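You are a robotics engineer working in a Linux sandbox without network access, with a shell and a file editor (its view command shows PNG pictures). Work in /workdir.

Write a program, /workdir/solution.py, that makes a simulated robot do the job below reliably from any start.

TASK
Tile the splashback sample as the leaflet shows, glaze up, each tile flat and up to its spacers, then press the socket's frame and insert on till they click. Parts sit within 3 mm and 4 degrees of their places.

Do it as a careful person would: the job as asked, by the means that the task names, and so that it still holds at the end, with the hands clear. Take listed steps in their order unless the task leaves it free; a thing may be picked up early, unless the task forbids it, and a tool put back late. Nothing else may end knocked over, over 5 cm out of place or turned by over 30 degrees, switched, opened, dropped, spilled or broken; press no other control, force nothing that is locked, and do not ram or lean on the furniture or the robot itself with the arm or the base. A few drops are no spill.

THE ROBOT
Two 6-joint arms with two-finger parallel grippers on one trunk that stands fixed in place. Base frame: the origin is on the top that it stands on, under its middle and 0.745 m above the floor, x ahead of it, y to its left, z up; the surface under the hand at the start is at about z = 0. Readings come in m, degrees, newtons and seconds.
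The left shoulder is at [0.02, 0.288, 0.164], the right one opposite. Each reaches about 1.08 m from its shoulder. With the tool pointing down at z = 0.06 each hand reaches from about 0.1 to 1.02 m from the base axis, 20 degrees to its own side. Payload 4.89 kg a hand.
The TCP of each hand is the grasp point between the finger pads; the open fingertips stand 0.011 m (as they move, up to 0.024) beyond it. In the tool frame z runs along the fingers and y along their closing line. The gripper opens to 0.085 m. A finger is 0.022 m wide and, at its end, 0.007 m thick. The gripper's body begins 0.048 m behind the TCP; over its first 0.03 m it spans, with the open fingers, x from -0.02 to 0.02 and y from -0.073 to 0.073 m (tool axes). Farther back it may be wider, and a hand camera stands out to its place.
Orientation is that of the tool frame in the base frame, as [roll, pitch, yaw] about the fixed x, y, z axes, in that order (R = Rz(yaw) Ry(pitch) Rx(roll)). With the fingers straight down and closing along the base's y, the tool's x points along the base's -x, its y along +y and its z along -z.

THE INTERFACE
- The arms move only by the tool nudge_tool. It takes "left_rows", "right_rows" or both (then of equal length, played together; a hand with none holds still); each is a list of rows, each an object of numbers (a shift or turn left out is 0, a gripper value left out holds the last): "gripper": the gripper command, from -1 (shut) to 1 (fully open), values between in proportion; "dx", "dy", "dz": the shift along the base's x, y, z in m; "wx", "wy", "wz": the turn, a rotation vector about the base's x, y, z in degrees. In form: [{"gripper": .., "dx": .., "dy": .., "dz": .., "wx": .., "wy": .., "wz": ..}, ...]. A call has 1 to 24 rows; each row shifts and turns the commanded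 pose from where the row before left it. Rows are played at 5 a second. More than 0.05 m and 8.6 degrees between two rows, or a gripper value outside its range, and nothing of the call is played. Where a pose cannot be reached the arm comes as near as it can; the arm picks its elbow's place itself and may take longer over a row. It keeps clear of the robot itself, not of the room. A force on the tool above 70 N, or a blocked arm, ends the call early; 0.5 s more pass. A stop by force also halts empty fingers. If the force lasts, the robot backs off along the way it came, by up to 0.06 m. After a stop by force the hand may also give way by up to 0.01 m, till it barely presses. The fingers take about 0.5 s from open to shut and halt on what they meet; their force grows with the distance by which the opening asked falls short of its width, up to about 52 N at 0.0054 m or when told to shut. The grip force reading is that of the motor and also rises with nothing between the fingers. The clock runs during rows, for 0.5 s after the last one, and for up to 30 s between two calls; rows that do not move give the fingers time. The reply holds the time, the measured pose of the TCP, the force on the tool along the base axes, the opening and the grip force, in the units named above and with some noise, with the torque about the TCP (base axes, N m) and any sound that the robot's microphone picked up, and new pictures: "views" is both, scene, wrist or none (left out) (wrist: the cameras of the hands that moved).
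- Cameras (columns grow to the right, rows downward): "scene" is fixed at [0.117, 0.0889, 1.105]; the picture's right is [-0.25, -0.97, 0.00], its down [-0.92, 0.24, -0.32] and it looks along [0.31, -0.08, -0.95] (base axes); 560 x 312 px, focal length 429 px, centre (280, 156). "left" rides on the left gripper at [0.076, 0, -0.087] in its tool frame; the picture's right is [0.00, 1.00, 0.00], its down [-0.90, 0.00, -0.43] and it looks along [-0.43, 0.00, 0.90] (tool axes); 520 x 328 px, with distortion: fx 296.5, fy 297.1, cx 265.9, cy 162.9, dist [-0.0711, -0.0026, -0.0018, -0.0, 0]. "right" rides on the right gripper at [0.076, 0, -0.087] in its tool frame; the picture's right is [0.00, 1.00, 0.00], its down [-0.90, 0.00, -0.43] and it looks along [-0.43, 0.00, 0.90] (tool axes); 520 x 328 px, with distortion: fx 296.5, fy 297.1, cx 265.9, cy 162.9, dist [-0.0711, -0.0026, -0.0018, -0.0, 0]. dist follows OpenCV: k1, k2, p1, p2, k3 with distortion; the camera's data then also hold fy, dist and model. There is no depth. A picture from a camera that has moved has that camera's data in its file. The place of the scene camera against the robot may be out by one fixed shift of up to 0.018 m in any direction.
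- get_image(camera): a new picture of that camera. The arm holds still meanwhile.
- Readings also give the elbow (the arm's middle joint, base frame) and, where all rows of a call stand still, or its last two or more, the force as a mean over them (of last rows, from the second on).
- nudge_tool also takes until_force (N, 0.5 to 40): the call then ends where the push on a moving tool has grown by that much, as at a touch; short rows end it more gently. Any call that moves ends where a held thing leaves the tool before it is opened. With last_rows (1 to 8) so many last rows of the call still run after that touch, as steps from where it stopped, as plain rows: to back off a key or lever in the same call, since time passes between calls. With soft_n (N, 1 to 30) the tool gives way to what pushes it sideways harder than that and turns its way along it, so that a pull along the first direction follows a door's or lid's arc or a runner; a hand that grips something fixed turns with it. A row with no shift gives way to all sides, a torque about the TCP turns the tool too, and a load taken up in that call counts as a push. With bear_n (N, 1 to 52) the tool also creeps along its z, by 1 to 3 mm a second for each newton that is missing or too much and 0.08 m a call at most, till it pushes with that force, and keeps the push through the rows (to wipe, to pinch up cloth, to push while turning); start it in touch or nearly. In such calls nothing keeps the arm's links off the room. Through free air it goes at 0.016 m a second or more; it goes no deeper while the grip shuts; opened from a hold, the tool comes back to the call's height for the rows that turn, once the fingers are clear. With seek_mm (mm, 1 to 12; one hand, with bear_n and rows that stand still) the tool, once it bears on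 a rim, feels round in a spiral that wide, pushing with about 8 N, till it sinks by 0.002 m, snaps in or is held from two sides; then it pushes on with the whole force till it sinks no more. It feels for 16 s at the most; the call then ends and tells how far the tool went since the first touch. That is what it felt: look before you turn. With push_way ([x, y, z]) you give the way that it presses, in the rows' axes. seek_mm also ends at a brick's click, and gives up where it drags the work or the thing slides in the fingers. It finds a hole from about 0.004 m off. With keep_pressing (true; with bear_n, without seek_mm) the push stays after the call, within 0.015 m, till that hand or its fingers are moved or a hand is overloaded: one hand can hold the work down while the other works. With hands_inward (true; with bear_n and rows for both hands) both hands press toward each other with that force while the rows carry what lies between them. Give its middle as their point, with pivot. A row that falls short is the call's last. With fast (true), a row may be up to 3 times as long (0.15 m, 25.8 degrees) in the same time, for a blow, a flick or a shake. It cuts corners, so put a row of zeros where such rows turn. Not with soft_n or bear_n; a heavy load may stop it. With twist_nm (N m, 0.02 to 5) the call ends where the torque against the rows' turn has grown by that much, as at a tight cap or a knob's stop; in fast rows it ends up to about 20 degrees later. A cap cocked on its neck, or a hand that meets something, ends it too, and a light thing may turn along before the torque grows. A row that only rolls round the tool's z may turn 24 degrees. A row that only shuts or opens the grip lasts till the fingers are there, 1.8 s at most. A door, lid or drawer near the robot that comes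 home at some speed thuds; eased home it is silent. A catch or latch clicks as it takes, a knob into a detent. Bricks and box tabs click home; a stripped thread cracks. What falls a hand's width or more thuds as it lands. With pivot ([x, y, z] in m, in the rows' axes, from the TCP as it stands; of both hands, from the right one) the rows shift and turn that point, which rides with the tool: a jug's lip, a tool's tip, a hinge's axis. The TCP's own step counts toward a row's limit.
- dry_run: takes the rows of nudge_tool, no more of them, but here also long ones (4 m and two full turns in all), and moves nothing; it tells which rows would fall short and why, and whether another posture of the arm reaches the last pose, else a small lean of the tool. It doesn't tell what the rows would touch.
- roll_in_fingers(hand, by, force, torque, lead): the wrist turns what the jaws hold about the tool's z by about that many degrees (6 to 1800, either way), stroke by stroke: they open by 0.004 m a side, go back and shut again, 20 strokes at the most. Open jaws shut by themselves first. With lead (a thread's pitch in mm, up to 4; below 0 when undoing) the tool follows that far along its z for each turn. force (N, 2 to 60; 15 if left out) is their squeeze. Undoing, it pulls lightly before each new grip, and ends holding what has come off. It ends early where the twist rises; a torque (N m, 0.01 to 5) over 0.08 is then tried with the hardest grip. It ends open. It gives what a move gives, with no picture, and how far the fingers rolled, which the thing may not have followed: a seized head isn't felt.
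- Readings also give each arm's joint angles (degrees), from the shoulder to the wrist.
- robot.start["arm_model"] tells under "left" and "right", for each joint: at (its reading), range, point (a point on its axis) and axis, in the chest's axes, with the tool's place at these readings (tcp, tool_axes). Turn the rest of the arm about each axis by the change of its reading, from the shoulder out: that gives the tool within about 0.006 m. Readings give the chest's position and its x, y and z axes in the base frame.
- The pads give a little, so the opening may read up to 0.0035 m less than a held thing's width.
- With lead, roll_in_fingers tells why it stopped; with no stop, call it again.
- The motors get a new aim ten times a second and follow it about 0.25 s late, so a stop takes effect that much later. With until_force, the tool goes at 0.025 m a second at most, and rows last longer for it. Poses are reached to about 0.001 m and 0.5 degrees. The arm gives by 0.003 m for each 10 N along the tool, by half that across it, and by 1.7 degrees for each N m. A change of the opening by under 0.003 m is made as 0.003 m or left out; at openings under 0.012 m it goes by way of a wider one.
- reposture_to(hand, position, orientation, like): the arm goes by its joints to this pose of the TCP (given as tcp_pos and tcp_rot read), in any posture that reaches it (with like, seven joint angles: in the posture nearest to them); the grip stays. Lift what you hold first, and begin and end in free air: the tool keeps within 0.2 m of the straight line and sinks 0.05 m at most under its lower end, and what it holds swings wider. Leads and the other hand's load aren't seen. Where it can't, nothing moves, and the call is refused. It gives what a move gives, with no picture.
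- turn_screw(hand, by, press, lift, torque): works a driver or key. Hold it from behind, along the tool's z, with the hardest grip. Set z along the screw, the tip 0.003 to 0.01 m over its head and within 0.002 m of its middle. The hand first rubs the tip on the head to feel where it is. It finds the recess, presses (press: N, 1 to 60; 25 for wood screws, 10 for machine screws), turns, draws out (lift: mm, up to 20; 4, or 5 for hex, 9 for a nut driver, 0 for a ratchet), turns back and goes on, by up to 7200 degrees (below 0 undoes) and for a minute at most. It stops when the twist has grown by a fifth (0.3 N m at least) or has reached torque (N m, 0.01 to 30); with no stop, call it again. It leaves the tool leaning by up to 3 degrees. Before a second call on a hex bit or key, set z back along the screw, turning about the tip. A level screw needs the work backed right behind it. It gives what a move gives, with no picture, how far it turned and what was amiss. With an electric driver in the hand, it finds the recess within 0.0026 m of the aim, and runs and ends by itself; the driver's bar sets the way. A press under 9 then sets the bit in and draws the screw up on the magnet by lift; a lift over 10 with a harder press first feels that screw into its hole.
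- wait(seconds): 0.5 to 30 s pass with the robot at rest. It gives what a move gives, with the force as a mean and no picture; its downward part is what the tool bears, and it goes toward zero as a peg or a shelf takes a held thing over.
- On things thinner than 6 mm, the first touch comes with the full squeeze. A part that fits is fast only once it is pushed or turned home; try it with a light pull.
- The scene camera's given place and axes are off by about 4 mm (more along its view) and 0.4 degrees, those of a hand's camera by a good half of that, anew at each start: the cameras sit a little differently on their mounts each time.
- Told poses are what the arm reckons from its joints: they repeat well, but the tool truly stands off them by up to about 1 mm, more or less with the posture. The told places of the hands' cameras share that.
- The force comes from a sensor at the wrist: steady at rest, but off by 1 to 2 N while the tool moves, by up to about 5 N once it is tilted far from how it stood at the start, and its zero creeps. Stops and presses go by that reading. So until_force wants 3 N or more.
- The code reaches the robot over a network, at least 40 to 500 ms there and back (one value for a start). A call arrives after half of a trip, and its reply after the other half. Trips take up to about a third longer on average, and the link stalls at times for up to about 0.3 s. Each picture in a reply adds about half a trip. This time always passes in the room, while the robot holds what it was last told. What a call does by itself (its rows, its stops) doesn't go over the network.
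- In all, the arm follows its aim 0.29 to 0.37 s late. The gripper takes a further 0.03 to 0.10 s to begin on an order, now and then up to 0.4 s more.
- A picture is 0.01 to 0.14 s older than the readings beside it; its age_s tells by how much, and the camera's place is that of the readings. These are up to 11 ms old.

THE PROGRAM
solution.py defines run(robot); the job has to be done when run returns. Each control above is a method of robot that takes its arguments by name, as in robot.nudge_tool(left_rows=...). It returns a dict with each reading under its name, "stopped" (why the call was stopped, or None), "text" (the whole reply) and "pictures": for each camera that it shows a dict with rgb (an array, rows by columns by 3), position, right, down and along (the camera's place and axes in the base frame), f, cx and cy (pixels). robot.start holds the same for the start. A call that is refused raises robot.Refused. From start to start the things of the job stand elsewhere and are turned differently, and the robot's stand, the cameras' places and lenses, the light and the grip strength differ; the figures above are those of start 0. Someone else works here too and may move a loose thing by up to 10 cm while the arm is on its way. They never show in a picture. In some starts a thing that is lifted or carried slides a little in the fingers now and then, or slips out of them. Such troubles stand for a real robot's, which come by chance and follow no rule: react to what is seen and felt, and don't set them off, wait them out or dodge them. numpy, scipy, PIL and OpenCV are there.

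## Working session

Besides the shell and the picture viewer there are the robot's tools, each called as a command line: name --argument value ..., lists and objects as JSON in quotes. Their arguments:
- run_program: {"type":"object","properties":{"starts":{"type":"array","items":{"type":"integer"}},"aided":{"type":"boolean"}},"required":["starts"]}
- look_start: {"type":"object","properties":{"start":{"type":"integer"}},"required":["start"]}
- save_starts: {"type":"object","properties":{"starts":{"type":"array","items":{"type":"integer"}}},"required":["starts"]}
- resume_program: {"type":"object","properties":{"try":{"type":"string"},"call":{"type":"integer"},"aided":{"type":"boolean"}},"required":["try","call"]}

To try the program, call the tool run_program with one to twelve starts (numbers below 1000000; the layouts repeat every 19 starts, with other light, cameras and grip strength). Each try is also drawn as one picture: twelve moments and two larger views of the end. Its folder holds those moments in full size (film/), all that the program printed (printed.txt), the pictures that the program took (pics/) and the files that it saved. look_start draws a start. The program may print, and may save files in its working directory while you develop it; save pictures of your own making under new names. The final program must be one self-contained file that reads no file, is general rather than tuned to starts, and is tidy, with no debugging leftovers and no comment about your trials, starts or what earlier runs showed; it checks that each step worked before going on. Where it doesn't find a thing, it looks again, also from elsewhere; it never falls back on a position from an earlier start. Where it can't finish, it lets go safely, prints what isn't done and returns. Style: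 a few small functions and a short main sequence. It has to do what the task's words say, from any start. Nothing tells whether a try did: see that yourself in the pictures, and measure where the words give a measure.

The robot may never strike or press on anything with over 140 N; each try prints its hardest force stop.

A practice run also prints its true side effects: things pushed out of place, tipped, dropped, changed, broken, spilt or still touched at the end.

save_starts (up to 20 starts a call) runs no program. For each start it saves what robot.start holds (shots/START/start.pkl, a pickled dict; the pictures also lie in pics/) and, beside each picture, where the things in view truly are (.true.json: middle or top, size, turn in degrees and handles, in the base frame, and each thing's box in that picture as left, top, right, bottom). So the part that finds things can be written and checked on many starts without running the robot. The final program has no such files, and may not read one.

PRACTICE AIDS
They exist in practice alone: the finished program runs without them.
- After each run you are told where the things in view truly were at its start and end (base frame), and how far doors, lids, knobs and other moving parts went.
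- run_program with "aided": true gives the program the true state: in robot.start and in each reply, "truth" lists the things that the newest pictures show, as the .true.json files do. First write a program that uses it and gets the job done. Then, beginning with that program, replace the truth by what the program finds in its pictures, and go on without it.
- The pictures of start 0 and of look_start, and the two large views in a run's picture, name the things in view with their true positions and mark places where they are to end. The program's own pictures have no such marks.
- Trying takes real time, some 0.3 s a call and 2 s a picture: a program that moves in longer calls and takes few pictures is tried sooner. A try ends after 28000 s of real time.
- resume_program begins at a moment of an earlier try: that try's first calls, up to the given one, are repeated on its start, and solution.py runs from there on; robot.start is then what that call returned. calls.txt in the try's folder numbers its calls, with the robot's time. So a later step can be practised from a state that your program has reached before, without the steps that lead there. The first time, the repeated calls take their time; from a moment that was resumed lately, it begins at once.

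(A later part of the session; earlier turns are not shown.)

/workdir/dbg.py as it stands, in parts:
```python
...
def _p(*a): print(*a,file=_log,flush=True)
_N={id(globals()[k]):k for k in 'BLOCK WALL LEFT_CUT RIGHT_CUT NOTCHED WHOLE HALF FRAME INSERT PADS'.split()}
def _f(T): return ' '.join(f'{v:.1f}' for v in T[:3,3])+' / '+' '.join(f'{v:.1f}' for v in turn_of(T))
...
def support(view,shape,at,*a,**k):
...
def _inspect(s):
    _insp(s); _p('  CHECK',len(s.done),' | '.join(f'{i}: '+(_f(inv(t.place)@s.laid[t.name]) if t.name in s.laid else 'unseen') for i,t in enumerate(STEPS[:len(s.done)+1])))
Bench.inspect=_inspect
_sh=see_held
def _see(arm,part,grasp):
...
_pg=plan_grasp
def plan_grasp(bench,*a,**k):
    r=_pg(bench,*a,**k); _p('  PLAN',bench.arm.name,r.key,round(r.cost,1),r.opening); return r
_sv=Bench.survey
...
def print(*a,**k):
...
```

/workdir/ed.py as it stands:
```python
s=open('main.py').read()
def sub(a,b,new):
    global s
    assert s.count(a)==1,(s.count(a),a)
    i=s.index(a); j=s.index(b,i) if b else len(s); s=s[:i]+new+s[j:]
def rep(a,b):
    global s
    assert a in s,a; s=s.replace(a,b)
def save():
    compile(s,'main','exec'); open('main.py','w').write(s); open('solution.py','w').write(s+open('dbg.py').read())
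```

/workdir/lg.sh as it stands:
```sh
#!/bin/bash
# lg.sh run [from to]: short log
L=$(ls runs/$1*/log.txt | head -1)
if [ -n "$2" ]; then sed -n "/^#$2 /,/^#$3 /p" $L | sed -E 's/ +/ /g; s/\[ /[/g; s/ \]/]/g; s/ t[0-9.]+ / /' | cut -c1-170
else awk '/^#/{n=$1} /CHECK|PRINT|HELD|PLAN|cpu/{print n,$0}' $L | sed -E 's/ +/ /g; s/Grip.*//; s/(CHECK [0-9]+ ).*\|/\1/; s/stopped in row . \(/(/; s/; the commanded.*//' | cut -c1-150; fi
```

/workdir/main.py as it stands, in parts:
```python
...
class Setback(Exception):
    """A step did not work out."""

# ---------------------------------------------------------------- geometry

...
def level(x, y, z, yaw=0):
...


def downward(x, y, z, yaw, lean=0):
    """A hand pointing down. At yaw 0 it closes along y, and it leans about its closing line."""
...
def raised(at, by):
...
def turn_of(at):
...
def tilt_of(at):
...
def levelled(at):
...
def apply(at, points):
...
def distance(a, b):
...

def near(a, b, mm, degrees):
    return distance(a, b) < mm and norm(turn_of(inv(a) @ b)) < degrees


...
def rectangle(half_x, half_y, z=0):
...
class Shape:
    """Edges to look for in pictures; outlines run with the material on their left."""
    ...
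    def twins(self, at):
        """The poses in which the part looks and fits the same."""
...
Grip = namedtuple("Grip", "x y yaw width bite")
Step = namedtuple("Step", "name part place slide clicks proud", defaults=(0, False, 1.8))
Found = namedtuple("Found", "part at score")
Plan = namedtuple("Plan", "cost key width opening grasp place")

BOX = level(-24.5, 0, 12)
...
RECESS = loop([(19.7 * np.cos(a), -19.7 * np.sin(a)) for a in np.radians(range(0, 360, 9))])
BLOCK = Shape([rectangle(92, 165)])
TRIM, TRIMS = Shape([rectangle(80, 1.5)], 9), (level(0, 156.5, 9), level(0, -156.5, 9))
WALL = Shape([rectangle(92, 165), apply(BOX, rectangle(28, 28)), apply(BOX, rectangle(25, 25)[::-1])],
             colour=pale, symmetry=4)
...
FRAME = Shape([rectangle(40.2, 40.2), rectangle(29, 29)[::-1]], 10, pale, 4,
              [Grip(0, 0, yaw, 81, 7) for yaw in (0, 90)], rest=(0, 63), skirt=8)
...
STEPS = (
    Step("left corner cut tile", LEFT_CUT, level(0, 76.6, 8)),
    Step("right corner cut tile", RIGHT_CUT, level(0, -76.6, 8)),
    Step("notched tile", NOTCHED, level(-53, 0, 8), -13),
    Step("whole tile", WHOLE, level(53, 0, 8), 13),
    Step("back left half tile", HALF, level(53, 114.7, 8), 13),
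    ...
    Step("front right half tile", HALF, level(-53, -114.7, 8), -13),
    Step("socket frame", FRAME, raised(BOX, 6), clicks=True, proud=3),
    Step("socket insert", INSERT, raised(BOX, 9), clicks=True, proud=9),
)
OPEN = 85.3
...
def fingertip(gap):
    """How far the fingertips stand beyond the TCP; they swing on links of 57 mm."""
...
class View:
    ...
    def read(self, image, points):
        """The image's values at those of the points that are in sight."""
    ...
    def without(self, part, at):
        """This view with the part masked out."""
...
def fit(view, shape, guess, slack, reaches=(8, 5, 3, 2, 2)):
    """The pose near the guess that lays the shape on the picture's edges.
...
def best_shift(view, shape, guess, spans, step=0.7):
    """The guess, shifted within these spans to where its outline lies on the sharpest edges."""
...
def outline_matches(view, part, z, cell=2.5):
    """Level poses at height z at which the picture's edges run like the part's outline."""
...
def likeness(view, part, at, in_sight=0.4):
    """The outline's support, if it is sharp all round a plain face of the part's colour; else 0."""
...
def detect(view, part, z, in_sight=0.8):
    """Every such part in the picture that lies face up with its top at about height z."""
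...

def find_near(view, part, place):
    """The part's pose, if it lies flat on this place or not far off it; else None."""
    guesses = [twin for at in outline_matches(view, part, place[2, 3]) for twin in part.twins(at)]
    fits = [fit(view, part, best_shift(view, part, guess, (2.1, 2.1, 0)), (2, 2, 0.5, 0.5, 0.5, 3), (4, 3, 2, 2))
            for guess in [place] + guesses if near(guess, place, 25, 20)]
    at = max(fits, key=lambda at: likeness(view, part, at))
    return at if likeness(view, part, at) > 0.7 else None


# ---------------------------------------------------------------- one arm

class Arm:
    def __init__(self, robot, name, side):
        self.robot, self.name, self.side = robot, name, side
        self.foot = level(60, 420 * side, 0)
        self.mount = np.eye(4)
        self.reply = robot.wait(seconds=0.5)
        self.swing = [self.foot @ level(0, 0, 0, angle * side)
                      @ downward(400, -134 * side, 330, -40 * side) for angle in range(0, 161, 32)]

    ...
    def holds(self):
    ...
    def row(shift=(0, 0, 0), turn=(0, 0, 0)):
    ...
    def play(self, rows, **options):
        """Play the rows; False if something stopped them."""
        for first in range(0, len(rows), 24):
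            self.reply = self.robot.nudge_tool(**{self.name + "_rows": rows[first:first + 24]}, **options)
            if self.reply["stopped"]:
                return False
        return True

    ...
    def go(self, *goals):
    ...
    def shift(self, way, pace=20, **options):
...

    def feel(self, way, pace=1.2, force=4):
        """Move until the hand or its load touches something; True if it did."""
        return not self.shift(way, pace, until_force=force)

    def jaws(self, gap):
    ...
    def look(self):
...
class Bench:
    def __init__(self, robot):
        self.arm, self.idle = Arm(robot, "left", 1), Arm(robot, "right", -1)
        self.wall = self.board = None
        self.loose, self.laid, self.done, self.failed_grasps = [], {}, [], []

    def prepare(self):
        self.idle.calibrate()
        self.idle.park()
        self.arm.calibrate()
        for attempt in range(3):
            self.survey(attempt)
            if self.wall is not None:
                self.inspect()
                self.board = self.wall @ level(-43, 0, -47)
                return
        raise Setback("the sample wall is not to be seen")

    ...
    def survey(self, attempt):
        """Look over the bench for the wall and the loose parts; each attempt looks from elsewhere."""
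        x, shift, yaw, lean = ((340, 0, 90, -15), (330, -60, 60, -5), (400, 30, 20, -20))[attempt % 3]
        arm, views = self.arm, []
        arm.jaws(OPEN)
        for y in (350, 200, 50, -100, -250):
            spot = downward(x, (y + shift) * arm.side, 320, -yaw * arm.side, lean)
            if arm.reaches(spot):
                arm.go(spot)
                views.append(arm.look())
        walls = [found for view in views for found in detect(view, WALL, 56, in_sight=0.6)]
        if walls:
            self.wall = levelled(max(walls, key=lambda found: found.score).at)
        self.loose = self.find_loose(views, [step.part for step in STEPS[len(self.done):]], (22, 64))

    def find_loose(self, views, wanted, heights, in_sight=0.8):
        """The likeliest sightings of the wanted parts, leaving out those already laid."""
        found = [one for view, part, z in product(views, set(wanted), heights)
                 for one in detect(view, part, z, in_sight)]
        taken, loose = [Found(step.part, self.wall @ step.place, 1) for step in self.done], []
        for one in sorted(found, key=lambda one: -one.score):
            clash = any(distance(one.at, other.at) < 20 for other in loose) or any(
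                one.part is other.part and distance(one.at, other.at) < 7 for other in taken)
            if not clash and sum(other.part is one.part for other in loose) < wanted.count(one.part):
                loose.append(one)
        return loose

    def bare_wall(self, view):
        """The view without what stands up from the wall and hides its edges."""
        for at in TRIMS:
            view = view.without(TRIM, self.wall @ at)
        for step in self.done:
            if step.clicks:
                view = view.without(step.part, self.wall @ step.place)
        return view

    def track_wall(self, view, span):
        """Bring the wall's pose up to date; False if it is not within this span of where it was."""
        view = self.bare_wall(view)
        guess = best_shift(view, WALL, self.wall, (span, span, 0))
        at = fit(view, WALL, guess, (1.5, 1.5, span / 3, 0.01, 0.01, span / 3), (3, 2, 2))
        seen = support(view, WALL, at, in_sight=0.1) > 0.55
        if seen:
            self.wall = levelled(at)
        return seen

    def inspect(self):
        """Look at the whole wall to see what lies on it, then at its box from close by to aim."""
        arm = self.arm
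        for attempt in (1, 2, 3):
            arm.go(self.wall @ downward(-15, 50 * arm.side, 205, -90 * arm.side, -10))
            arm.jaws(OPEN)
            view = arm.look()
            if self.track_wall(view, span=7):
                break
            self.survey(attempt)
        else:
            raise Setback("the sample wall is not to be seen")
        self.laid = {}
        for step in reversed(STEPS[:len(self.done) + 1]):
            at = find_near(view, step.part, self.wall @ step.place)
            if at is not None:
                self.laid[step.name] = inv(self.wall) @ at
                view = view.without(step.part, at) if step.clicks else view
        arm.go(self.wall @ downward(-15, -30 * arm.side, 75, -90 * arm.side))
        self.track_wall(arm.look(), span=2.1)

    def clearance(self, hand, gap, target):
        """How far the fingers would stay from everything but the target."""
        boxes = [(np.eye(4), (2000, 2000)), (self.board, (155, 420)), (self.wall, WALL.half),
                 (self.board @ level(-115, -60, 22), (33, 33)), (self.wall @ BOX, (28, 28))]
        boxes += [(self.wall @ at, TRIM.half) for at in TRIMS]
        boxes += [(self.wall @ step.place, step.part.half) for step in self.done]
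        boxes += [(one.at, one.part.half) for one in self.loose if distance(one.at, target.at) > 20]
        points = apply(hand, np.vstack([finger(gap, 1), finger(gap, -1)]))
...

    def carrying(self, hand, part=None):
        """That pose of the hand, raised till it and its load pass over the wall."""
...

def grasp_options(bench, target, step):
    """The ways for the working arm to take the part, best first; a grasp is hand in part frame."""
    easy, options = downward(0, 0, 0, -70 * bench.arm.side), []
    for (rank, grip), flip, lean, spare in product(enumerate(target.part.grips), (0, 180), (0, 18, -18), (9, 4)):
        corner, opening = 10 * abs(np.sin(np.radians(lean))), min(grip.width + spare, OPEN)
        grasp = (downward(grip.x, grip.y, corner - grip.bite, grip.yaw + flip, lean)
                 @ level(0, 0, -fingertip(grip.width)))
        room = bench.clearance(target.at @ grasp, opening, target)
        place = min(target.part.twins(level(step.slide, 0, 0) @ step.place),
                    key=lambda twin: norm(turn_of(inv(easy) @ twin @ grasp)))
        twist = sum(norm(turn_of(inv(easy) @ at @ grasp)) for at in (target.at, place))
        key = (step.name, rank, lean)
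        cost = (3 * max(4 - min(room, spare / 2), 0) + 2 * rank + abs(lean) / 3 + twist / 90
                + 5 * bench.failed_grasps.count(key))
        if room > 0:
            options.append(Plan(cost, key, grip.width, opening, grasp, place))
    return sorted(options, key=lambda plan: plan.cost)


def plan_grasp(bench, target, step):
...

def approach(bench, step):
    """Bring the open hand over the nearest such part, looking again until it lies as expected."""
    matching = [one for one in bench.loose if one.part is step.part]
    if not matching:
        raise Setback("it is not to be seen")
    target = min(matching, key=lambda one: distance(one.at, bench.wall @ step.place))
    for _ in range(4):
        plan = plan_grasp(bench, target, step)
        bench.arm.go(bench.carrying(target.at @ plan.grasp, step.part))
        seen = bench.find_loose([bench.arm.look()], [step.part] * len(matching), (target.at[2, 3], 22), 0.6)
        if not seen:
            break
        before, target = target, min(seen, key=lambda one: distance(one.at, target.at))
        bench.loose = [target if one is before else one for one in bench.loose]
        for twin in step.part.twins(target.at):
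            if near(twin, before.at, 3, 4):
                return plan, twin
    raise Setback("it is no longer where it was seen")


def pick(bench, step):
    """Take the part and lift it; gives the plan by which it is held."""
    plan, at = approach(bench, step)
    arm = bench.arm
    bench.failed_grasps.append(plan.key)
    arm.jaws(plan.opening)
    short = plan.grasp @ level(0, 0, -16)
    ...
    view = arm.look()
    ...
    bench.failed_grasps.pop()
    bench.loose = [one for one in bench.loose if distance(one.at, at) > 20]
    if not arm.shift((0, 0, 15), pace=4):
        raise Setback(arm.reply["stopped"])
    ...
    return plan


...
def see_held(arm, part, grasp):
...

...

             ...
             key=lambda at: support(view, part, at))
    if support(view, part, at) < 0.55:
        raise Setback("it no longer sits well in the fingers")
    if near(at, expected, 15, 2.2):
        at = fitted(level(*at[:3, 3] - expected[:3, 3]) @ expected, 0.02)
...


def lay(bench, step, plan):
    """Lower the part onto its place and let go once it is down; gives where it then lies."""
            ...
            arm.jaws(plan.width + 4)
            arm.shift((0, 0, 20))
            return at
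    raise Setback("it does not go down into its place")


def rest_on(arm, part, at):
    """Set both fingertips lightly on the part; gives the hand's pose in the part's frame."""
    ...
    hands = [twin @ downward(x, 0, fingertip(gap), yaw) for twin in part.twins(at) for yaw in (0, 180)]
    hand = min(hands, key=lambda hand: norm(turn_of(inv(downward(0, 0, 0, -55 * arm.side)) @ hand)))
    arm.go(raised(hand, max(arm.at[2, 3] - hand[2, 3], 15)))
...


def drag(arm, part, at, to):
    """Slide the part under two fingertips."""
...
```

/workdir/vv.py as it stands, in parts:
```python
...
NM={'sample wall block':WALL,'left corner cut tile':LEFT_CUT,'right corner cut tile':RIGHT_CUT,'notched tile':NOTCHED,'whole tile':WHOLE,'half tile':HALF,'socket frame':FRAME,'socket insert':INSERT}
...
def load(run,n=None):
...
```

View /workdir/v/a.png

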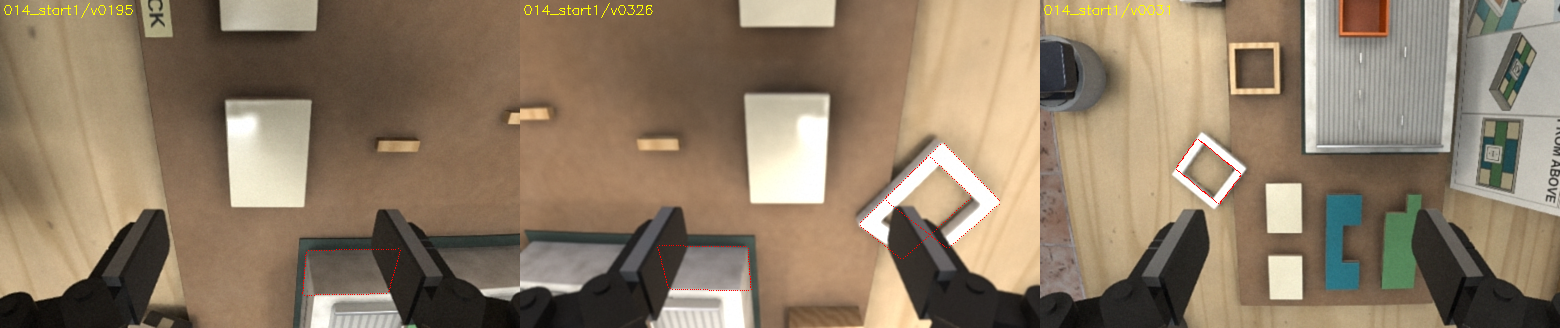

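```bash
cd /workdir && python3 - <<'EOF'
from ed import *
rep('"cost key width opening grasp place")','"cost key room width opening grasp place")')
rep("BLOCK = Shape([rectangle(92, 165)])\n","")
rep('''def near(a, b, mm''','''def apart(a, b):
    """The distance as seen from above."""
    return norm(a[:2, 3] - b[:2, 3])


def near(a, b, mm''')
rep('''def near(a, b, mm, degrees):
    return distance(a, b) < mm and norm(turn_of(inv(a) @ b)) < degrees''','''def angle(a, b):
    return norm(turn_of(inv(a) @ b))


def near(a, b, mm, degrees):
    return distance(a, b) < mm and angle(a, b) < degrees''')
sub("def find_near(","# ------","""def find_near(view, part, place):
    \"\"\"The part's pose, if it lies flat on this place or not far off it; else None.\"\"\"
    guesses = [twin for at in outline_matches(view, part, place[2, 3]) for twin in part.twins(at)]
    guesses = [best_shift(view, part, guess, (2.1, 2.1, 0))
               for guess in [place] + guesses if near(guess, place, 25, 20)]
    fits = [fit(view, part, guess, (2, 2, 0.5, 0.5, 0.5, 3), (4, 3, 2, 2)) for guess in guesses]
    at = max(fits, key=lambda at: likeness(view, part, at))
    return at if likeness(view, part, at) > 0.7 else None


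""")
rep('''        self.mount = np.eye(4)
''','''        self.mount, self.clicks = np.eye(4), 0
''')
rep('''        self.swing = [self.foot @ level(0, 0, 0, angle * side)
                      @ downward(400, -134 * side, 330, -40 * side) for angle in range(0, 161, 32)]''',
'''        self.swing = [self.foot @ level(0, 0, 0, turn * side)
                      @ downward(400, -134 * side, 330, -40 * side) for turn in range(0, 161, 32)]''')
rep('''            if self.reply["stopped"]:
                return False''','''            self.clicks += any(sound in str(self.reply.get("heard")) for sound in ("snap", "click"))
            if self.reply["stopped"]:
                return False''')
rep('''    def feel(self''','''    def rise(self, by):
        """Go up; a call that is cut short as the fingers come off something is carried on."""
        height = self.at[2, 3] + by
        for _ in range(3):
            if self.shift((0, 0, height - self.at[2, 3])):
                return

    def feel(self''')
rep('''        self.loose, self.laid, self.done, self.failed_grasps = [], {}, [], []
''','''        self.loose, self.laid, self.done, self.failed_grasps = [], {}, [], []

    @property
    def to_do(self):
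        return STEPS[len(self.done):]
''')
rep('''        self.loose = self.find_loose(views, [step.part for step in STEPS[len(self.done):]], (22, 64))
''','''        if self.wall is not None:
            self.loose = self.find_loose(views, (22, 64))
''')
sub("    def find_loose(","    def bare_wall",'''    def find_loose(self, views, heights, in_sight=0.8):
        """The likeliest sightings of the parts that are still to be laid."""
        def merit(one):
            x, y, z = apply(inv(self.wall), one.at[:3, 3])
            laid = min([distance(one.at, self.wall @ step.place) for step in self.done] + [np.inf])
            inside_wall = (np.abs((x, y)) < WALL.half).all() and z < 0
            return 0 if inside_wall or laid < 5 else one.score - 0.2 * (laid < 25)

        wanted, loose = [step.part for step in self.to_do], []
        found = [one for view, part, z in product(views, set(wanted), heights)
                 for one in detect(view, part, z, in_sight)]
        for one in sorted(filter(merit, found), key=merit, reverse=True):
            alike = sum(other.part is one.part for other in loose)
            if alike < wanted.count(one.part) and all(apart(one.at, other.at) > 35 for other in loose):
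                loose.append(one)
        return loose

''')
sub("    def bare_wall","        guess = best_shift(view, WALL",'''    def track_wall(self, view, span):
        """Bring the wall's pose up to date; False if it is not within this span of where it was."""
        standing = [(step.part, step.place) for step in self.done if step.clicks]
        for part, place in standing + [(TRIM, place) for place in TRIMS]:
            view = view.without(part, self.wall @ place)
''')
sub("        self.laid = {}\n","    def clearance",'''        for step in STEPS[:len(self.done) + 1]:
            self.measure(view, step)
        arm.go(self.wall @ downward(-15, -30 * arm.side, 75, -90 * arm.side))
        self.track_wall(arm.look(), span=2.1)

    def measure(self, view, step):
        """Note where the step's part lies on the wall; None if it is not near its place."""
        if not step.clicks and all(later.clicks for later in self.to_do):
            view = view.without(FRAME, self.wall @ raised(BOX, 6))
        at = find_near(view, step.part, self.wall @ step.place)
        self.laid[step.name] = None if at is None else inv(self.wall) @ at

    def is_off(self, step):
        """Whether the part was last seen near its place but not on it."""
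        return self.laid.get(step.name) is not None and not near(self.laid[step.name], step.place, 2, 2)

    def in_place(self, step):
        """Whether the part sits where it belongs; in doubt, look at it from close by."""
        if step.clicks:
            return self.arm.clicks + self.idle.clicks >= step.clicks
        if self.laid[step.name] is None or self.is_off(step):
            self.arm.go(self.wall @ step.place @ downward(0, 15 * self.arm.side, 80, -90 * self.arm.side))
            self.measure(self.arm.look(), step)
        return self.laid[step.name] is not None and not self.is_off(step)

''')
rep("clicks=True, proud=3","clicks=1, proud=3"); rep("clicks=True, proud=9","clicks=2, proud=9"); rep("defaults=(0, False, 1.8)","defaults=(0, 0, 1.8)")
sub("def grasp_options","def plan_grasp",'''def grasp_options(bench, target, step):
    """The ways for the working arm to take the part, best first; a grasp is hand in part frame."""
    easy, options = downward(0, 0, 0, -70 * bench.arm.side), []
    for (rank, grip), flip, lean, spare in product(enumerate(step.part.grips), (0, 180), (0, 18, -18), (9, 4)):
        corner, opening = 10 * abs(np.sin(np.radians(lean))), min(grip.width + spare, OPEN)
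        grasp = (downward(grip.x, grip.y, corner - grip.bite, grip.yaw + flip, lean)
                 @ level(0, 0, -fingertip(grip.width)))
        room = bench.clearance(target.at @ grasp, opening, target)
        place = min(step.part.twins(level(step.slide, 0, 0) @ step.place),
                    key=lambda twin: angle(easy, twin @ grasp))
        twist = angle(easy, target.at @ grasp) + angle(easy, place @ grasp)
        key = (step.name, rank, lean)
        cost = (3 * max(4 - min(room, spare / 2), 0) + 20 * (room < 0) + 2 * rank + abs(lean) / 3
                + twist / 90 + 5 * bench.failed_grasps.count(key))
        options.append(Plan(cost, key, room, grip.width, opening, grasp, place))
    return sorted(options, key=lambda plan: plan.cost)


''')
sub("def approach","def pick",'''def approach(bench, step):
    """Bring the open hand over the nearest such part, looking again until it lies as expected."""
    expected = bench.wall @ step.place
    for _ in range(5):
        matching = [one for one in bench.loose if one.part is step.part]
        if not matching:
            break
        target = min(matching, key=lambda one: distance(one.at, expected))
        plan, expected = plan_grasp(bench, target, step), target.at
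        bench.arm.go(bench.carrying(expected @ plan.grasp, step.part))
        seen = bench.find_loose([bench.arm.look()], (expected[2, 3], 22), in_sight=0.6)
        bench.loose = seen + [old for old in bench.loose
                              if old is not target and all(apart(old.at, one.at) > 35 for one in seen)]
        for twin in (twin for one in seen if one.part is step.part for twin in one.part.twins(one.at)):
            if near(twin, expected, 3, 4):
                return plan, twin
    raise Setback("it is not to be seen")


''')
rep('''    arm = bench.arm
    bench.failed_grasps.append(plan.key)
''','''    if plan.room < -1:
        raise Setback("there is no room for the fingers")
    arm = bench.arm
    bench.failed_grasps.append(plan.key)
''')
rep('''    if support(view, part, at) < 0.55:
        raise Setback("it no longer sits well in the fingers")
''','''    if not arm.holds():
        raise Setback("it slipped out of the fingers")
    if support(view, part, at) < 0.55:
        return grasp
''')
rep('''            arm.shift((0, 0, 20))
            return at''','''            arm.rise(20)
            return at''')
rep("key=lambda hand: norm(turn_of(inv(downward(0, 0, 0, -55 * arm.side)) @ hand)))","key=lambda hand: angle(downward(0, 0, 0, -55 * arm.side), hand))")
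sub("    arm.shift((0, 0, 20))\n\n\ndef slide_home",None,'''    arm.rise(20)


def slide_home(bench, step, at):
    """Bed the tile and slide it up to its spacers."""
    beyond = bench.wall @ level(-np.sign(step.slide), 0, 0) @ step.place
    to = min(step.part.twins(beyond), key=lambda twin: angle(at, twin))
    drag(bench.arm, step.part, levelled(at), to)


def press_home(bench, step, at):
    """Press on the part, harder each time, until it clicks."""
    arm = bench.arm
    rest_on(arm, step.part, levelled(at))
    for force in range(14, 51, 6):
        if not bench.in_place(step):
            arm.play([arm.row()] * 6, bear_n=force)
    arm.rise(30)


def let_go(arm):
    """Set down whatever is in the hand, open it and rise clear."""
    if arm.holds():
        arm.feel((0, 0, -arm.at[2, 3]), pace=3)
    if arm.gap > 5:
        arm.jaws(arm.gap + 5)
    arm.rise(max(150 - arm.at[2, 3], 0))


def install(bench, step):
    """Do one of the leaflet's steps; after a setback, look round and try again."""
    for attempt in range(10):
        try:
            if bench.laid.get(step.name) is not None:
                at = bench.wall @ bench.laid[step.name]
            else:
                if attempt:
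                    bench.survey(attempt - 1)
                at = lay(bench, step, pick(bench, step))
            (press_home if step.clicks else slide_home)(bench, step, at)
        except Setback as setback:
            print(f"{step.name}: {setback}")
            let_go(bench.arm)
        bench.inspect()
        if bench.in_place(step):
            return
    raise Setback(f"gave up on the {step.name}")


def straighten(bench):
    """Slide back any tile that the later work has shifted."""
    for step in bench.done:
        if bench.is_off(step) and not bench.in_place(step):
            slide_home(bench, step, bench.wall @ bench.laid[step.name])
            bench.inspect()


def run(robot):
    bench = Bench(robot)
    try:
        bench.prepare()
        for step in STEPS:
            install(bench, step)
            bench.done.append(step)
            straighten(bench)
    except (Setback, robot.Refused) as trouble:
        print(f"Stopped: {trouble}")
    let_go(bench.arm)
    amiss = [step.name for step in (*filter(bench.is_off, bench.done), *bench.to_do)]
    print("Not done: " + ", ".join(amiss) if amiss else "The sample is tiled and the socket is on.")
''')
d=open('dbg.py').read().replace("'BLOCK WALL","'WALL").replace("if t.name in s.laid else","if s.laid.get(t.name) is not None else").replace("r.key,round(r.cost,1)","r.key,round(r.cost,1),round(r.room,1)")
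d=d.replace("_sh=see_held","""_ms=Bench.measure
def _measure(s,view,t):
    _ms(s,view,t)
    if _sys._getframe(1).f_code.co_name=='in_place': _p('  CLOSE',t.name,_f(inv(t.place)@s.laid[t.name]) if s.laid[t.name] is not None else 'unseen')
Bench.measure=_measure
_sh=see_held""")
open('dbg.py','w').write(d)
save()
EOF
sed -i 's/CHECK|PRINT/CHECK|CLOSE|PRINT/' lg.sh
cat > ev2.py <<'EOF'
"""survey results against the truth"""
from vv import *
import re, multiprocessing as mp
cv2.setNumThreads(1)
RN={id(P):n for n,P in NM.items()}
def job(a):
    d,ns=a; V=[load(f'{d}/v{n:04d}.pkl') for n in ns]; b=Bench.__new__(Bench); b.done=[]
    W=[o for v in V for o in detect(v,WALL,56,.6)]
    if not W: return d+' NO WALL'
    b.wall=levelled(max(W,key=lambda o:o.score).at)
    T={(t['name'],tuple(t['centre'])):t for v in V for t in v.d['truth'] if t['name'] in NM}
    L=b.find_loose(V,(22,64))+[Found(WALL,b.wall,1)]; out=[]
    for (n,c),t in T.items():
        P=NM[n]; e=[(apply(o.at,(0,0,-P.height/2 if P is not WALL else -16))-np.array(c)*1000,o) for o in L if o.part is P]
        if not e: out.append(n+' MISS'); continue
        e,o=min(e,key=lambda x:norm(x[0]))
        if norm(e)>(4 if P is WALL else 9) or abs(tilt_of(o.at)-t['tilt'])>7: out.append(f'{n} {e} tilt {tilt_of(o.at):.0f}/{t["tilt"]} {o.score:.2f}')
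    return f'{d[5:]} {ns[0]} '+' | '.join(out)
if __name__=='__main__':
    J=[]
    for d in sorted(glob.glob(f'runs/{sys.argv[1]}*')):
        ns=[int(x) for x in re.findall(r'^#(\d+) get_image .*survey',open(d+'/log.txt').read(),re.M)]; G=[[ns[0]]]
        for n in ns[1:]: G[-1].append(n) if n-G[-1][-1]<6 else G.append([n])
        J+=[(d,g) for g in G[:int(sys.argv[2])]]
    with mp.Pool(2) as p: print('\n'.join(p.map(job,J,1)))
EOF
time python3 ev2.py 015 2
```

```text
015_start21 22 socket frame [ -4.9  -2.1 -12.4] tilt 0/5 0.82
015_start21 54 half tile [ -4.6 110.2   0.8] tilt 0/0 0.87
015_start23 22 
015_start23 54 
015_start24 22 
015_start24 62 
015_start25 22 
015_start25 54 half tile [  0.8 109.2   0.5] tilt 0/0 0.87
015_start26 22 
015_start26 62 
015_start27 22 
015_start27 62 
015_start28 22 socket frame [-3.5  1.3 -8.4] tilt 0/7 0.81
015_start28 62 
015_start29 22 
015_start29 62 
015_start30 22 socket frame [ -5.9   1.1 -13.7] tilt 0/6 0.80
015_start30 62 
015_start31 22 
015_start31 62 
015_start32 22 
015_start32 62 
015_start33 22 socket frame [ -2.6  -0.1 -10.8] tilt 0/5 0.84
015_start33 58 
real	3m59.591s
user	7m55.795s
sys	0m0.279s
```

```bash
cd /workdir && python3 - <<'EOF'
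from ed import *
rep("self.loose = self.find_loose(views, (22, 64))","self.find_loose(views, (22, 64))")
rep('''"""The likeliest sightings of the parts that are still to be laid."""''','''"""Note and give the likeliest sightings of the parts that are still to be laid."""''')
rep('''        wanted, loose = [step.part for step in self.to_do], []''','''        wanted, seen = [step.part for step in self.to_do], []''')
sub("            alike = sum(","    def track_wall",'''            alike = sum(other.part is one.part for other in seen)
            if alike < wanted.count(one.part) and all(apart(one.at, other.at) > 35 for other in seen):
                seen.append(one)
        for one in seen:
            self.forget(one.at)
        self.loose += seen
        return seen

    def forget(self, at):
        self.loose = [one for one in self.loose if apart(one.at, at) > 35]

''')
rep('''        seen = bench.find_loose([bench.arm.look()], (expected[2, 3], 22), in_sight=0.6)
        bench.loose = seen + [old for old in bench.loose
                              if old is not target and all(apart(old.at, one.at) > 35 for one in seen)]
''','''        bench.forget(expected)
        seen = bench.find_loose([bench.arm.look()], (expected[2, 3], 22), in_sight=0.6)
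''')
rep("    bench.loose = [one for one in bench.loose if distance(one.at, at) > 20]\n","    bench.forget(at)\n")
save()
EOF
sed -i 's/b.done=\[\]/b.done=[]; b.loose=[]/' ev2.py
```

```text
(no output)
```

run_program --starts '[0,1,24,27,28,30]' --aided true

```text
start 0: the program ran to its end; ended at 645 s after 406 calls; force stops 0; side effects: none; picture: runs/016_start0/film.png
truly, at the start (base frame, m): sample wall block middle [0.428, 0.06, 0.04], turned -90.0 degrees; left corner cut tile middle [0.475, 0.365, 0.02], turned -90.0 degrees; right corner cut tile middle [0.475, -0.245, 0.02], turned -90.0 degrees; whole tile middle [0.39, 0.365, 0.02], turned -90.0 degrees; notched tile middle [0.39, -0.245, 0.02], turned -90.0 degrees; half tile middle [0.305, 0.42, 0.02], turned -90.0 degrees; half tile middle [0.305, 0.31, 0.02], turned -90.0 degrees; half tile middle [0.305, -0.19, 0.02], turned -90.0 degrees; half tile middle [0.305, -0.3, 0.02], turned -90.0 degrees; socket frame middle [0.256, 0.134, 0.014], turned -80.0 degrees; socket insert middle [0.211, -0.074, 0.019], turned -92.0 degrees; splashback leaflet middle [0.649, 0.097, 0.133], turned -89.0 degrees; tiling kit board middle [0.385, 0.06, 0.016], turned -90.0 degrees
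truly, at the end (base frame, m): sample wall block middle [0.428, 0.06, 0.04], turned -90.0 degrees; left corner cut tile middle [0.428, 0.136, 0.06], turned -90.0 degrees; right corner cut tile middle [0.428, -0.016, 0.06], turned -90.0 degrees; whole tile middle [0.39, 0.365, 0.02], turned -90.0 degrees; notched tile middle [0.381, -0.148, 0.045], turned -91.0 degrees; half tile middle [0.305, 0.42, 0.02], turned -90.0 degrees; half tile middle [0.305, 0.31, 0.02], turned -90.0 degrees; half tile middle [0.305, -0.19, 0.02], turned -90.0 degrees; half tile middle [0.305, -0.3, 0.02], turned -90.0 degrees; socket frame middle [0.256, 0.134, 0.014], turned -80.0 degrees; socket insert middle [0.211, -0.074, 0.019], turned -92.0 degrees; tiling kit board middle [0.385, 0.06, 0.016], turned -90.0 degrees; splashback leaflet middle [0.649, 0.097, 0.133], turned -89.0 degrees
notched tile: stopped in row 6 (right hand): the held thing left the tool; the commanded pose is now the measured one
notched tile: it is not to be seen
notched tile: it is not to be seen
notched tile: it is not to be seen
notched tile: it is not to be seen
notched tile: it is not to be seen
notched tile: it is not to be seen
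notched tile: it is not to be seen
notched tile: it is not to be seen
notched tile: it is not to be seen
Stopped: gave up on the notched tile
Not done: notched tile, whole tile, back left half tile, front left half tile, back right half tile, front right half tile, socket frame, socket insert

start 1: the program ran to its end; ended at 905 s after 482 calls; force stops 0; side effects: none; picture: runs/016_start1/film.png
truly, at the start (base frame, m): sample wall block middle [0.428, 0.06, 0.04], turned -90.0 degrees; left corner cut tile middle [0.475, 0.365, 0.02], turned -90.0 degrees; right corner cut tile middle [0.475, -0.245, 0.02], turned -90.0 degrees; whole tile middle [0.39, 0.365, 0.02], turned -90.0 degrees; notched tile middle [0.39, -0.245, 0.02], turned -90.0 degrees; half tile middle [0.305, 0.42, 0.02], turned -90.0 degrees; half tile middle [0.305, 0.31, 0.02], turned -90.0 degrees; half tile middle [0.305, -0.19, 0.02], turned -90.0 degrees; half tile middle [0.305, -0.3, 0.02], turned -90.0 degrees; socket frame middle [0.197, -0.138, 0.011], turned 51.0 degrees; socket insert middle [0.208, 0.112, 0.019], turned 175.0 degrees; splashback leaflet middle [0.647, 0.043, 0.133], turned -90.0 degrees; tiling kit board middle [0.385, 0.06, 0.016], turned -90.0 degrees
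truly, at the end (base frame, m): sample wall block middle [0.428, 0.06, 0.04], turned -90.0 degrees; left corner cut tile middle [0.428, 0.136, 0.06], turned -90.0 degrees; right corner cut tile middle [0.428, -0.016, 0.06], turned -90.0 degrees; whole tile middle [0.481, 0.06, 0.06], turned -90.0 degrees; notched tile middle [0.376, 0.059, 0.06], turned -90.0 degrees; half tile middle [0.376, 0.175, 0.06], turned -90.0 degrees; half tile middle [0.481, 0.175, 0.06], turned -90.0 degrees; half tile middle [0.481, -0.054, 0.06], turned -90.0 degrees; half tile middle [0.376, -0.055, 0.06], turned -90.0 degrees; socket frame middle [0.404, 0.06, 0.069], turned 0.0 degrees; socket insert middle [0.404, 0.06, 0.063], turned -90.0 degrees; splashback leaflet middle [0.647, 0.043, 0.133], turned -90.0 degrees; tiling kit board middle [0.385, 0.06, 0.016], turned -90.0 degrees
Not done: left corner cut tile

start 24: the program ran to its end; ended at 1062 s after 636 calls; force stops 0; side effects: none; picture: runs/016_start24/film.png
truly, at the start (base frame, m): sample wall block middle [0.378, 0.06, 0.04], turned -90.0 degrees; left corner cut tile middle [0.425, 0.365, 0.02], turned -90.0 degrees; right corner cut tile middle [0.425, -0.245, 0.02], turned -90.0 degrees; whole tile middle [0.34, 0.365, 0.02], turned -90.0 degrees; notched tile middle [0.34, -0.245, 0.02], turned -90.0 degrees; half tile middle [0.255, 0.42, 0.02], turned -90.0 degrees; half tile middle [0.255, 0.31, 0.02], turned -90.0 degrees; half tile middle [0.255, -0.19, 0.02], turned -90.0 degrees; half tile middle [0.255, -0.3, 0.02], turned -90.0 degrees; socket frame middle [0.156, 0.069, 0.011], turned 42.0 degrees; socket insert middle [0.142, -0.134, 0.015], turned 53.0 degrees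; splashback leaflet middle [0.604, -0.003, 0.133], turned -93.0 degrees; tiling kit board middle [0.335, 0.06, 0.016], turned -90.0 degrees
truly, at the end (base frame, m): sample wall block middle [0.374, 0.064, 0.04], turned -88.0 degrees; left corner cut tile middle [0.37, 0.141, 0.06], turned -88.0 degrees; right corner cut tile middle [0.376, -0.013, 0.06], turned -87.0 degrees; whole tile middle [0.426, 0.066, 0.06], turned -88.0 degrees; notched tile middle [0.321, 0.061, 0.06], turned -88.0 degrees; half tile middle [0.317, 0.177, 0.06], turned -88.0 degrees; half tile middle [0.422, 0.18, 0.06], turned -88.0 degrees; half tile middle [0.43, -0.05, 0.06], turned -88.0 degrees; half tile middle [0.326, -0.052, 0.06], turned -88.0 degrees; socket frame middle [0.349, 0.063, 0.069], turned 2.0 degrees; socket insert middle [0.349, 0.063, 0.063], turned 92.0 degrees; tiling kit board middle [0.335, 0.06, 0.016], turned -90.0 degrees; splashback leaflet middle [0.604, -0.003, 0.133], turned -93.0 degrees
left corner cut tile: it does not go down into its place
front left half tile: it is no longer where it was seen
front left half tile: it is no longer where it was seen
The sample is tiled and the socket is on.

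start 27: the program ran to its end; ended at 1032 s after 478 calls; force stops 0; side effects: none; picture: runs/016_start27/film.png
truly, at the start (base frame, m): sample wall block middle [0.378, 0.01, 0.04], turned -90.0 degrees; left corner cut tile middle [0.425, 0.315, 0.02], turned -90.0 degrees; right corner cut tile middle [0.425, -0.295, 0.02], turned -90.0 degrees; whole tile middle [0.34, 0.315, 0.02], turned -90.0 degrees; notched tile middle [0.34, -0.295, 0.02], turned -90.0 degrees; half tile middle [0.255, 0.37, 0.02], turned -90.0 degrees; half tile middle [0.255, 0.26, 0.02], turned -90.0 degrees; half tile middle [0.255, -0.24, 0.02], turned -90.0 degrees; half tile middle [0.255, -0.35, 0.02], turned -90.0 degrees; socket frame middle [0.1, 0.176, 0.005], turned 79.0 degrees; socket insert middle [0.154, -0.077, 0.019], turned 97.0 degrees; splashback leaflet middle [0.6, -0.02, 0.133], turned -90.0 degrees; tiling kit board middle [0.335, 0.01, 0.016], turned -90.0 degrees
truly, at the end (base frame, m): sample wall block middle [0.378, 0.01, 0.04], turned -90.0 degrees; left corner cut tile middle [0.378, 0.086, 0.06], turned -90.0 degrees; right corner cut tile middle [0.378, -0.066, 0.06], turned -90.0 degrees; whole tile middle [0.431, 0.01, 0.06], turned -90.0 degrees; notched tile middle [0.326, 0.01, 0.06], turned -90.0 degrees; half tile middle [0.326, 0.125, 0.06], turned -90.0 degrees; half tile middle [0.431, 0.124, 0.06], turned -90.0 degrees; half tile middle [0.431, -0.105, 0.06], turned -90.0 degrees; half tile middle [0.326, -0.104, 0.06], turned -90.0 degrees; socket frame middle [0.354, 0.01, 0.069], turned 180.0 degrees; socket insert middle [0.354, 0.01, 0.063], turned 90.0 degrees; tiling kit board middle [0.335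, 0.01, 0.016], turned -90.0 degrees; splashback leaflet middle [0.6, -0.02, 0.133], turned -90.0 degrees
The sample is tiled and the socket is on.

start 28: the program ran to its end; ended at 849 s after 556 calls; force stops 0; side effects: none; picture: runs/016_start28/film.png
truly, at the start (base frame, m): sample wall block middle [0.428, 0.06, 0.04], turned -90.0 degrees; left corner cut tile middle [0.475, 0.365, 0.02], turned -90.0 degrees; right corner cut tile middle [0.475, -0.245, 0.02], turned -90.0 degrees; whole tile middle [0.39, 0.365, 0.02], turned -90.0 degrees; notched tile middle [0.39, -0.245, 0.02], turned -90.0 degrees; half tile middle [0.305, 0.42, 0.02], turned -90.0 degrees; half tile middle [0.305, 0.31, 0.02], turned -90.0 degrees; half tile middle [0.305, -0.19, 0.02], turned -90.0 degrees; half tile middle [0.305, -0.3, 0.02], turned -90.0 degrees; socket frame middle [0.208, 0.068, 0.011], turned 119.0 degrees; socket insert middle [0.27, -0.098, 0.024], turned 78.0 degrees; splashback leaflet middle [0.659, 0.036, 0.133], turned -89.0 degrees; tiling kit board middle [0.385, 0.06, 0.016], turned -90.0 degrees
truly, at the end (base frame, m): sample wall block middle [0.427, 0.059, 0.04], turned -90.0 degrees; left corner cut tile middle [0.427, 0.136, 0.06], turned -90.0 degrees; right corner cut tile middle [0.427, -0.017, 0.06], turned -90.0 degrees; whole tile middle [0.48, 0.059, 0.06], turned -90.0 degrees; notched tile middle [0.374, 0.06, 0.06], turned -90.0 degrees; half tile middle [0.344, 0.283, 0.013], turned -98.0 degrees; half tile middle [0.48, 0.175, 0.06], turned -90.0 degrees; half tile middle [0.305, -0.19, 0.02], turned -90.0 degrees; socket frame middle [0.208, 0.068, 0.011], turned 119.0 degrees; socket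 insert middle [0.27, -0.098, 0.024], turned 78.0 degrees; tiling kit board middle [0.385, 0.06, 0.016], turned -90.0 degrees; splashback leaflet middle [0.659, 0.036, 0.133], turned -89.0 degrees
right corner cut tile: the right hand fell short of its goal
front left half tile: stopped in row 5 (right hand): the held thing left the tool; the commanded pose is now the measured one
front left half tile: it is no longer where it was seen
front left half tile: there is no room for the fingers
front left half tile: there is no room for the fingers
front left half tile: there is no room for the fingers
front left half tile: there is no room for the fingers
front left half tile: there is no room for the fingers
front left half tile: there is no room for the fingers
front left half tile: there is no room for the fingers
front left half tile: there is no room for the fingers
Stopped: gave up on the front left half tile
Not done: front left half tile, back right half tile, front right half tile, socket frame, socket insert

start 30: the program ran to its end; ended at 840 s after 485 calls; force stops 0; side effects: none; picture: runs/016_start30/film.png
truly, at the start (base frame, m): sample wall block middle [0.378, 0.01, 0.04], turned -90.0 degrees; left corner cut tile middle [0.425, 0.315, 0.02], turned -90.0 degrees; right corner cut tile middle [0.425, -0.295, 0.02], turned -90.0 degrees; whole tile middle [0.34, 0.315, 0.02], turned -90.0 degrees; notched tile middle [0.34, -0.295, 0.02], turned -90.0 degrees; half tile middle [0.255, 0.37, 0.02], turned -90.0 degrees; half tile middle [0.255, 0.26, 0.02], turned -90.0 degrees; half tile middle [0.255, -0.35, 0.02], turned -90.0 degrees; socket frame middle [0.156, 0.143, 0.011], turned -131.0 degrees
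truly, at the end (base frame, m): sample wall block middle [0.378, 0.01, 0.04], turned -90.0 degrees; left corner cut tile middle [0.378, 0.085, 0.06], turned -90.0 degrees; right corner cut tile middle [0.379, -0.066, 0.06], turned -90.0 degrees; whole tile middle [0.431, 0.009, 0.06], turned -90.0 degrees; notched tile middle [0.326, 0.009, 0.06], turned -90.0 degrees; half tile middle [0.326, 0.124, 0.06], turned -90.0 degrees; half tile middle [0.43, 0.124, 0.06], turned -90.0 degrees; half tile middle [0.431, -0.105, 0.06], turned -90.0 degrees; half tile middle [0.326, -0.105, 0.06], turned -90.0 degrees; socket frame middle [0.354, 0.01, 0.069], turned 180.0 degrees; socket insert middle [0.354, 0.01, 0.063], turned -90.0 degrees; tiling kit board middle [0.335, 0.01, 0.016], turned -90.0 degrees; splashback leaflet middle [0.607, 0.037, 0.133], turned -91.0 degrees
The sample is tiled and the socket is on.
```

```bash
cd /workdir; python3 slips.py 016; ./lg.sh 016_start24 | head -20; ./lg.sh 016_start24 | grep -A1 -B2 "no longer"; echo; ./lg.sh 016_start28 | grep -B2 PRINT | head -20; grep -h "TRUE notched" runs/016_start0/log.txt | tail -1;  grep -h "TRUE half" runs/016_start28/log.txt | tail -2; ./lg.sh 016_start1 | tail -12
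```

```text
016_start0 #143 notched tile ['go<lay', 'r9'] row 6 4.7 377.1 -244.7 42. -> 359.7 -56.3 105.2 (0.381, -0.148, 0.045) -91.0 26
#39 CHECK 0 0: unseen
#40 PLAN left ('left corner cut tile', 0, 0) 0.4 19.5 59
#57 HELD LEFT_CUT -0.4 76.3 34.0 / 0.1 -0.0 -0.0 slid -0.1 -0.5 -0.6 / -0.0 -0.0 -0.0
#65 HELD LEFT_CUT -0.4 76.5 10.3 / -5.0 -0.1 -1.1 slid -0.5 0.6 2.4 / -5.1 -0.0 -1.1
#73 HELD LEFT_CUT -6.4 80.3 8.4 / 1.2 -0.9 0.8 slid 0.1 -2.4 -2.2 / -0.0 -0.0 1.8
#81 HELD LEFT_CUT 1.2 78.9 7.6 / 1.0 0.3 -1.2 slid 0.4 1.5 -0.2 / -0.0 0.0 0.1
#89 HELD LEFT_CUT -7.8 82.3 8.4 / -0.1 -0.1 2.0 slid 0.1 0.5 1.0 / -0.0 0.0 0.0
#89 PRINT left corner cut tile: it does not go down into its place
#97 CHECK 0 0: -0.4 3.5 0.2 / -0.1 0.0 -0.1
#99 CLOSE left corner cut tile -0.3 3.6 0.1 / -0.8 -0.1 -0.1
#112 CHECK 0 0: -0.3 0.8 -0.2 / -0.1 0.0 -0.0
#121 CHECK 1  1: unseen
#122 PLAN right ('right corner cut tile', 0, 0) 0.4 19.4 59
#135 HELD RIGHT_CUT 0.1 -76.7 34.7 / 0.0 0.1 -0.2 slid 0.1 0.0 0.5 / 0.0 0.0 -0.1
#139 HELD RIGHT_CUT -7.3 -79.7 8.9 / 0.4 0.3 -0.9 slid -0.4 -0.8 0.9 / 0.0 -0.0 -0.3
#147 HELD RIGHT_CUT -0.2 -78.1 9.2 / 0.4 0.6 0.8 slid 0.4 -0.0 0.4 / 0.0 -0.0 0.2
#165 CHECK 1  1: 0.2 -3.9 -0.2 / 0.1 0.1 0.6
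#167 CLOSE right corner cut tile -0.1 -1.0 -0.0 / 0.5 0.1 0.6
#169 CLOSE left corner cut tile -0.0 0.7 0.1 / 0.6 0.0 -0.1
#170 PLAN right ('notched tile', 0, 0) 0.4 19.4 33
#301 CHECK 4  4: -0.3 0.9 -0.2 / -0.2 0.2 -0.0
#302 PLAN right ('front left half tile', 0, 0) 0.4 22.0 59
#308 PRINT front left half tile: it is no longer where it was seen
#315 CHECK 5  5: unseen
#317 CLOSE front left half tile unseen
#334 PLAN right ('front left half tile', 1, 0) 2.4 19.9 59
#340 PRINT front left half tile: it is no longer where it was seen
#347 CHECK 5  5: unseen

#101 HELD RIGHT_CUT -0.9 -77.1 32.0 / 4.3 0.2 0.4 slid -0.2 -0.7 -2.1 / 4.0 -0.0 0.2
#109 HELD RIGHT_CUT -1.3 -81.1 8.2 / -0.5 -1.5 0.3 slid -0.2 -0.2 0.1 / 0.0 -0.0 -0.5
#110 PRINT right corner cut tile: the right hand fell short of its goal
--
#265 CHECK 5  5: unseen
#266 PLAN right ('front left half tile', 0, 0) 0.4 19.2 59
#280 PRINT front left half tile: (right hand): the held thing left the tool
--
#314 CHECK 5  5: unseen
#315 PLAN left ('front left half tile', 0, 0) 0.4 8.8 59
#321 PRINT front left half tile: it is no longer where it was seen
--
#330 CLOSE front left half tile unseen
#347 PLAN left ('front left half tile', 2, 0) 43.1 -2.2 59
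#349 PRINT front left half tile: there is no room for the fingers
--
#358 CLOSE front left half tile unseen
#375 PLAN left ('front left half tile', 2, 0) 45.5 -3.0 59
#377 PRINT front left half tile: there is no room for the fingers
--
   TRUE notched tile (0.381, -0.148, 0.045) -91.0 26
   TRUE half tile (0.323, 0.321, 0.019) -85.0 13
   TRUE half tile (0.344, 0.283, 0.013) -98.0 0
#426 CHECK 9  9: unseen
#428 CLOSE notched tile 0.3 -1.2 0.3 / 0.6 -0.1 0.0
#430 CLOSE whole tile -0.4 0.6 0.1 / 0.6 -0.1 -0.1
#431 PLAN right ('socket insert', 0, 0) 1.1 33.9 65
#444 HELD INSERT -25.0 -0.2 57.9 / 0.2 0.3 -179.5 slid 0.3 0.2 -1.0 / -0.0 0.0 0.2
#449 HELD INSERT -24.3 0.7 25.2 / 0.0 0.0 -179.9 slid -0.2 -0.5 -0.2 / -0.0 0.0 0.2
#464 CHECK 9  9: -0.0 -0.3 -0.2 / -0.1 -0.0 -1.5
#466 CLOSE left corner cut tile 0.7 2.9 0.1 / 0.0 0.0 0.1
#478 CHECK 10  9: -0.0 -0.5 -0.3 / -0.1 -0.1 -0.8
#480 CLOSE whole tile -0.1 -0.7 0.2 / 0.7 -0.0 -0.1
#482 PRINT Not done: left corner cut tile
#482 cpu 65.19247947100001Traceback (most recent call last):
  File "/workdir/slips.py", line 9, in <module>
    nm=[x for x in L[i:i+120] if x.startswith('PRINT')][0][6:].split(':')[0]
       ~~~~~~~~~~~~~~~~~~~~~~~~~~~~~~~~~~~~~~~~~~~~~~~~^^^
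IndexError: list index out of range
```

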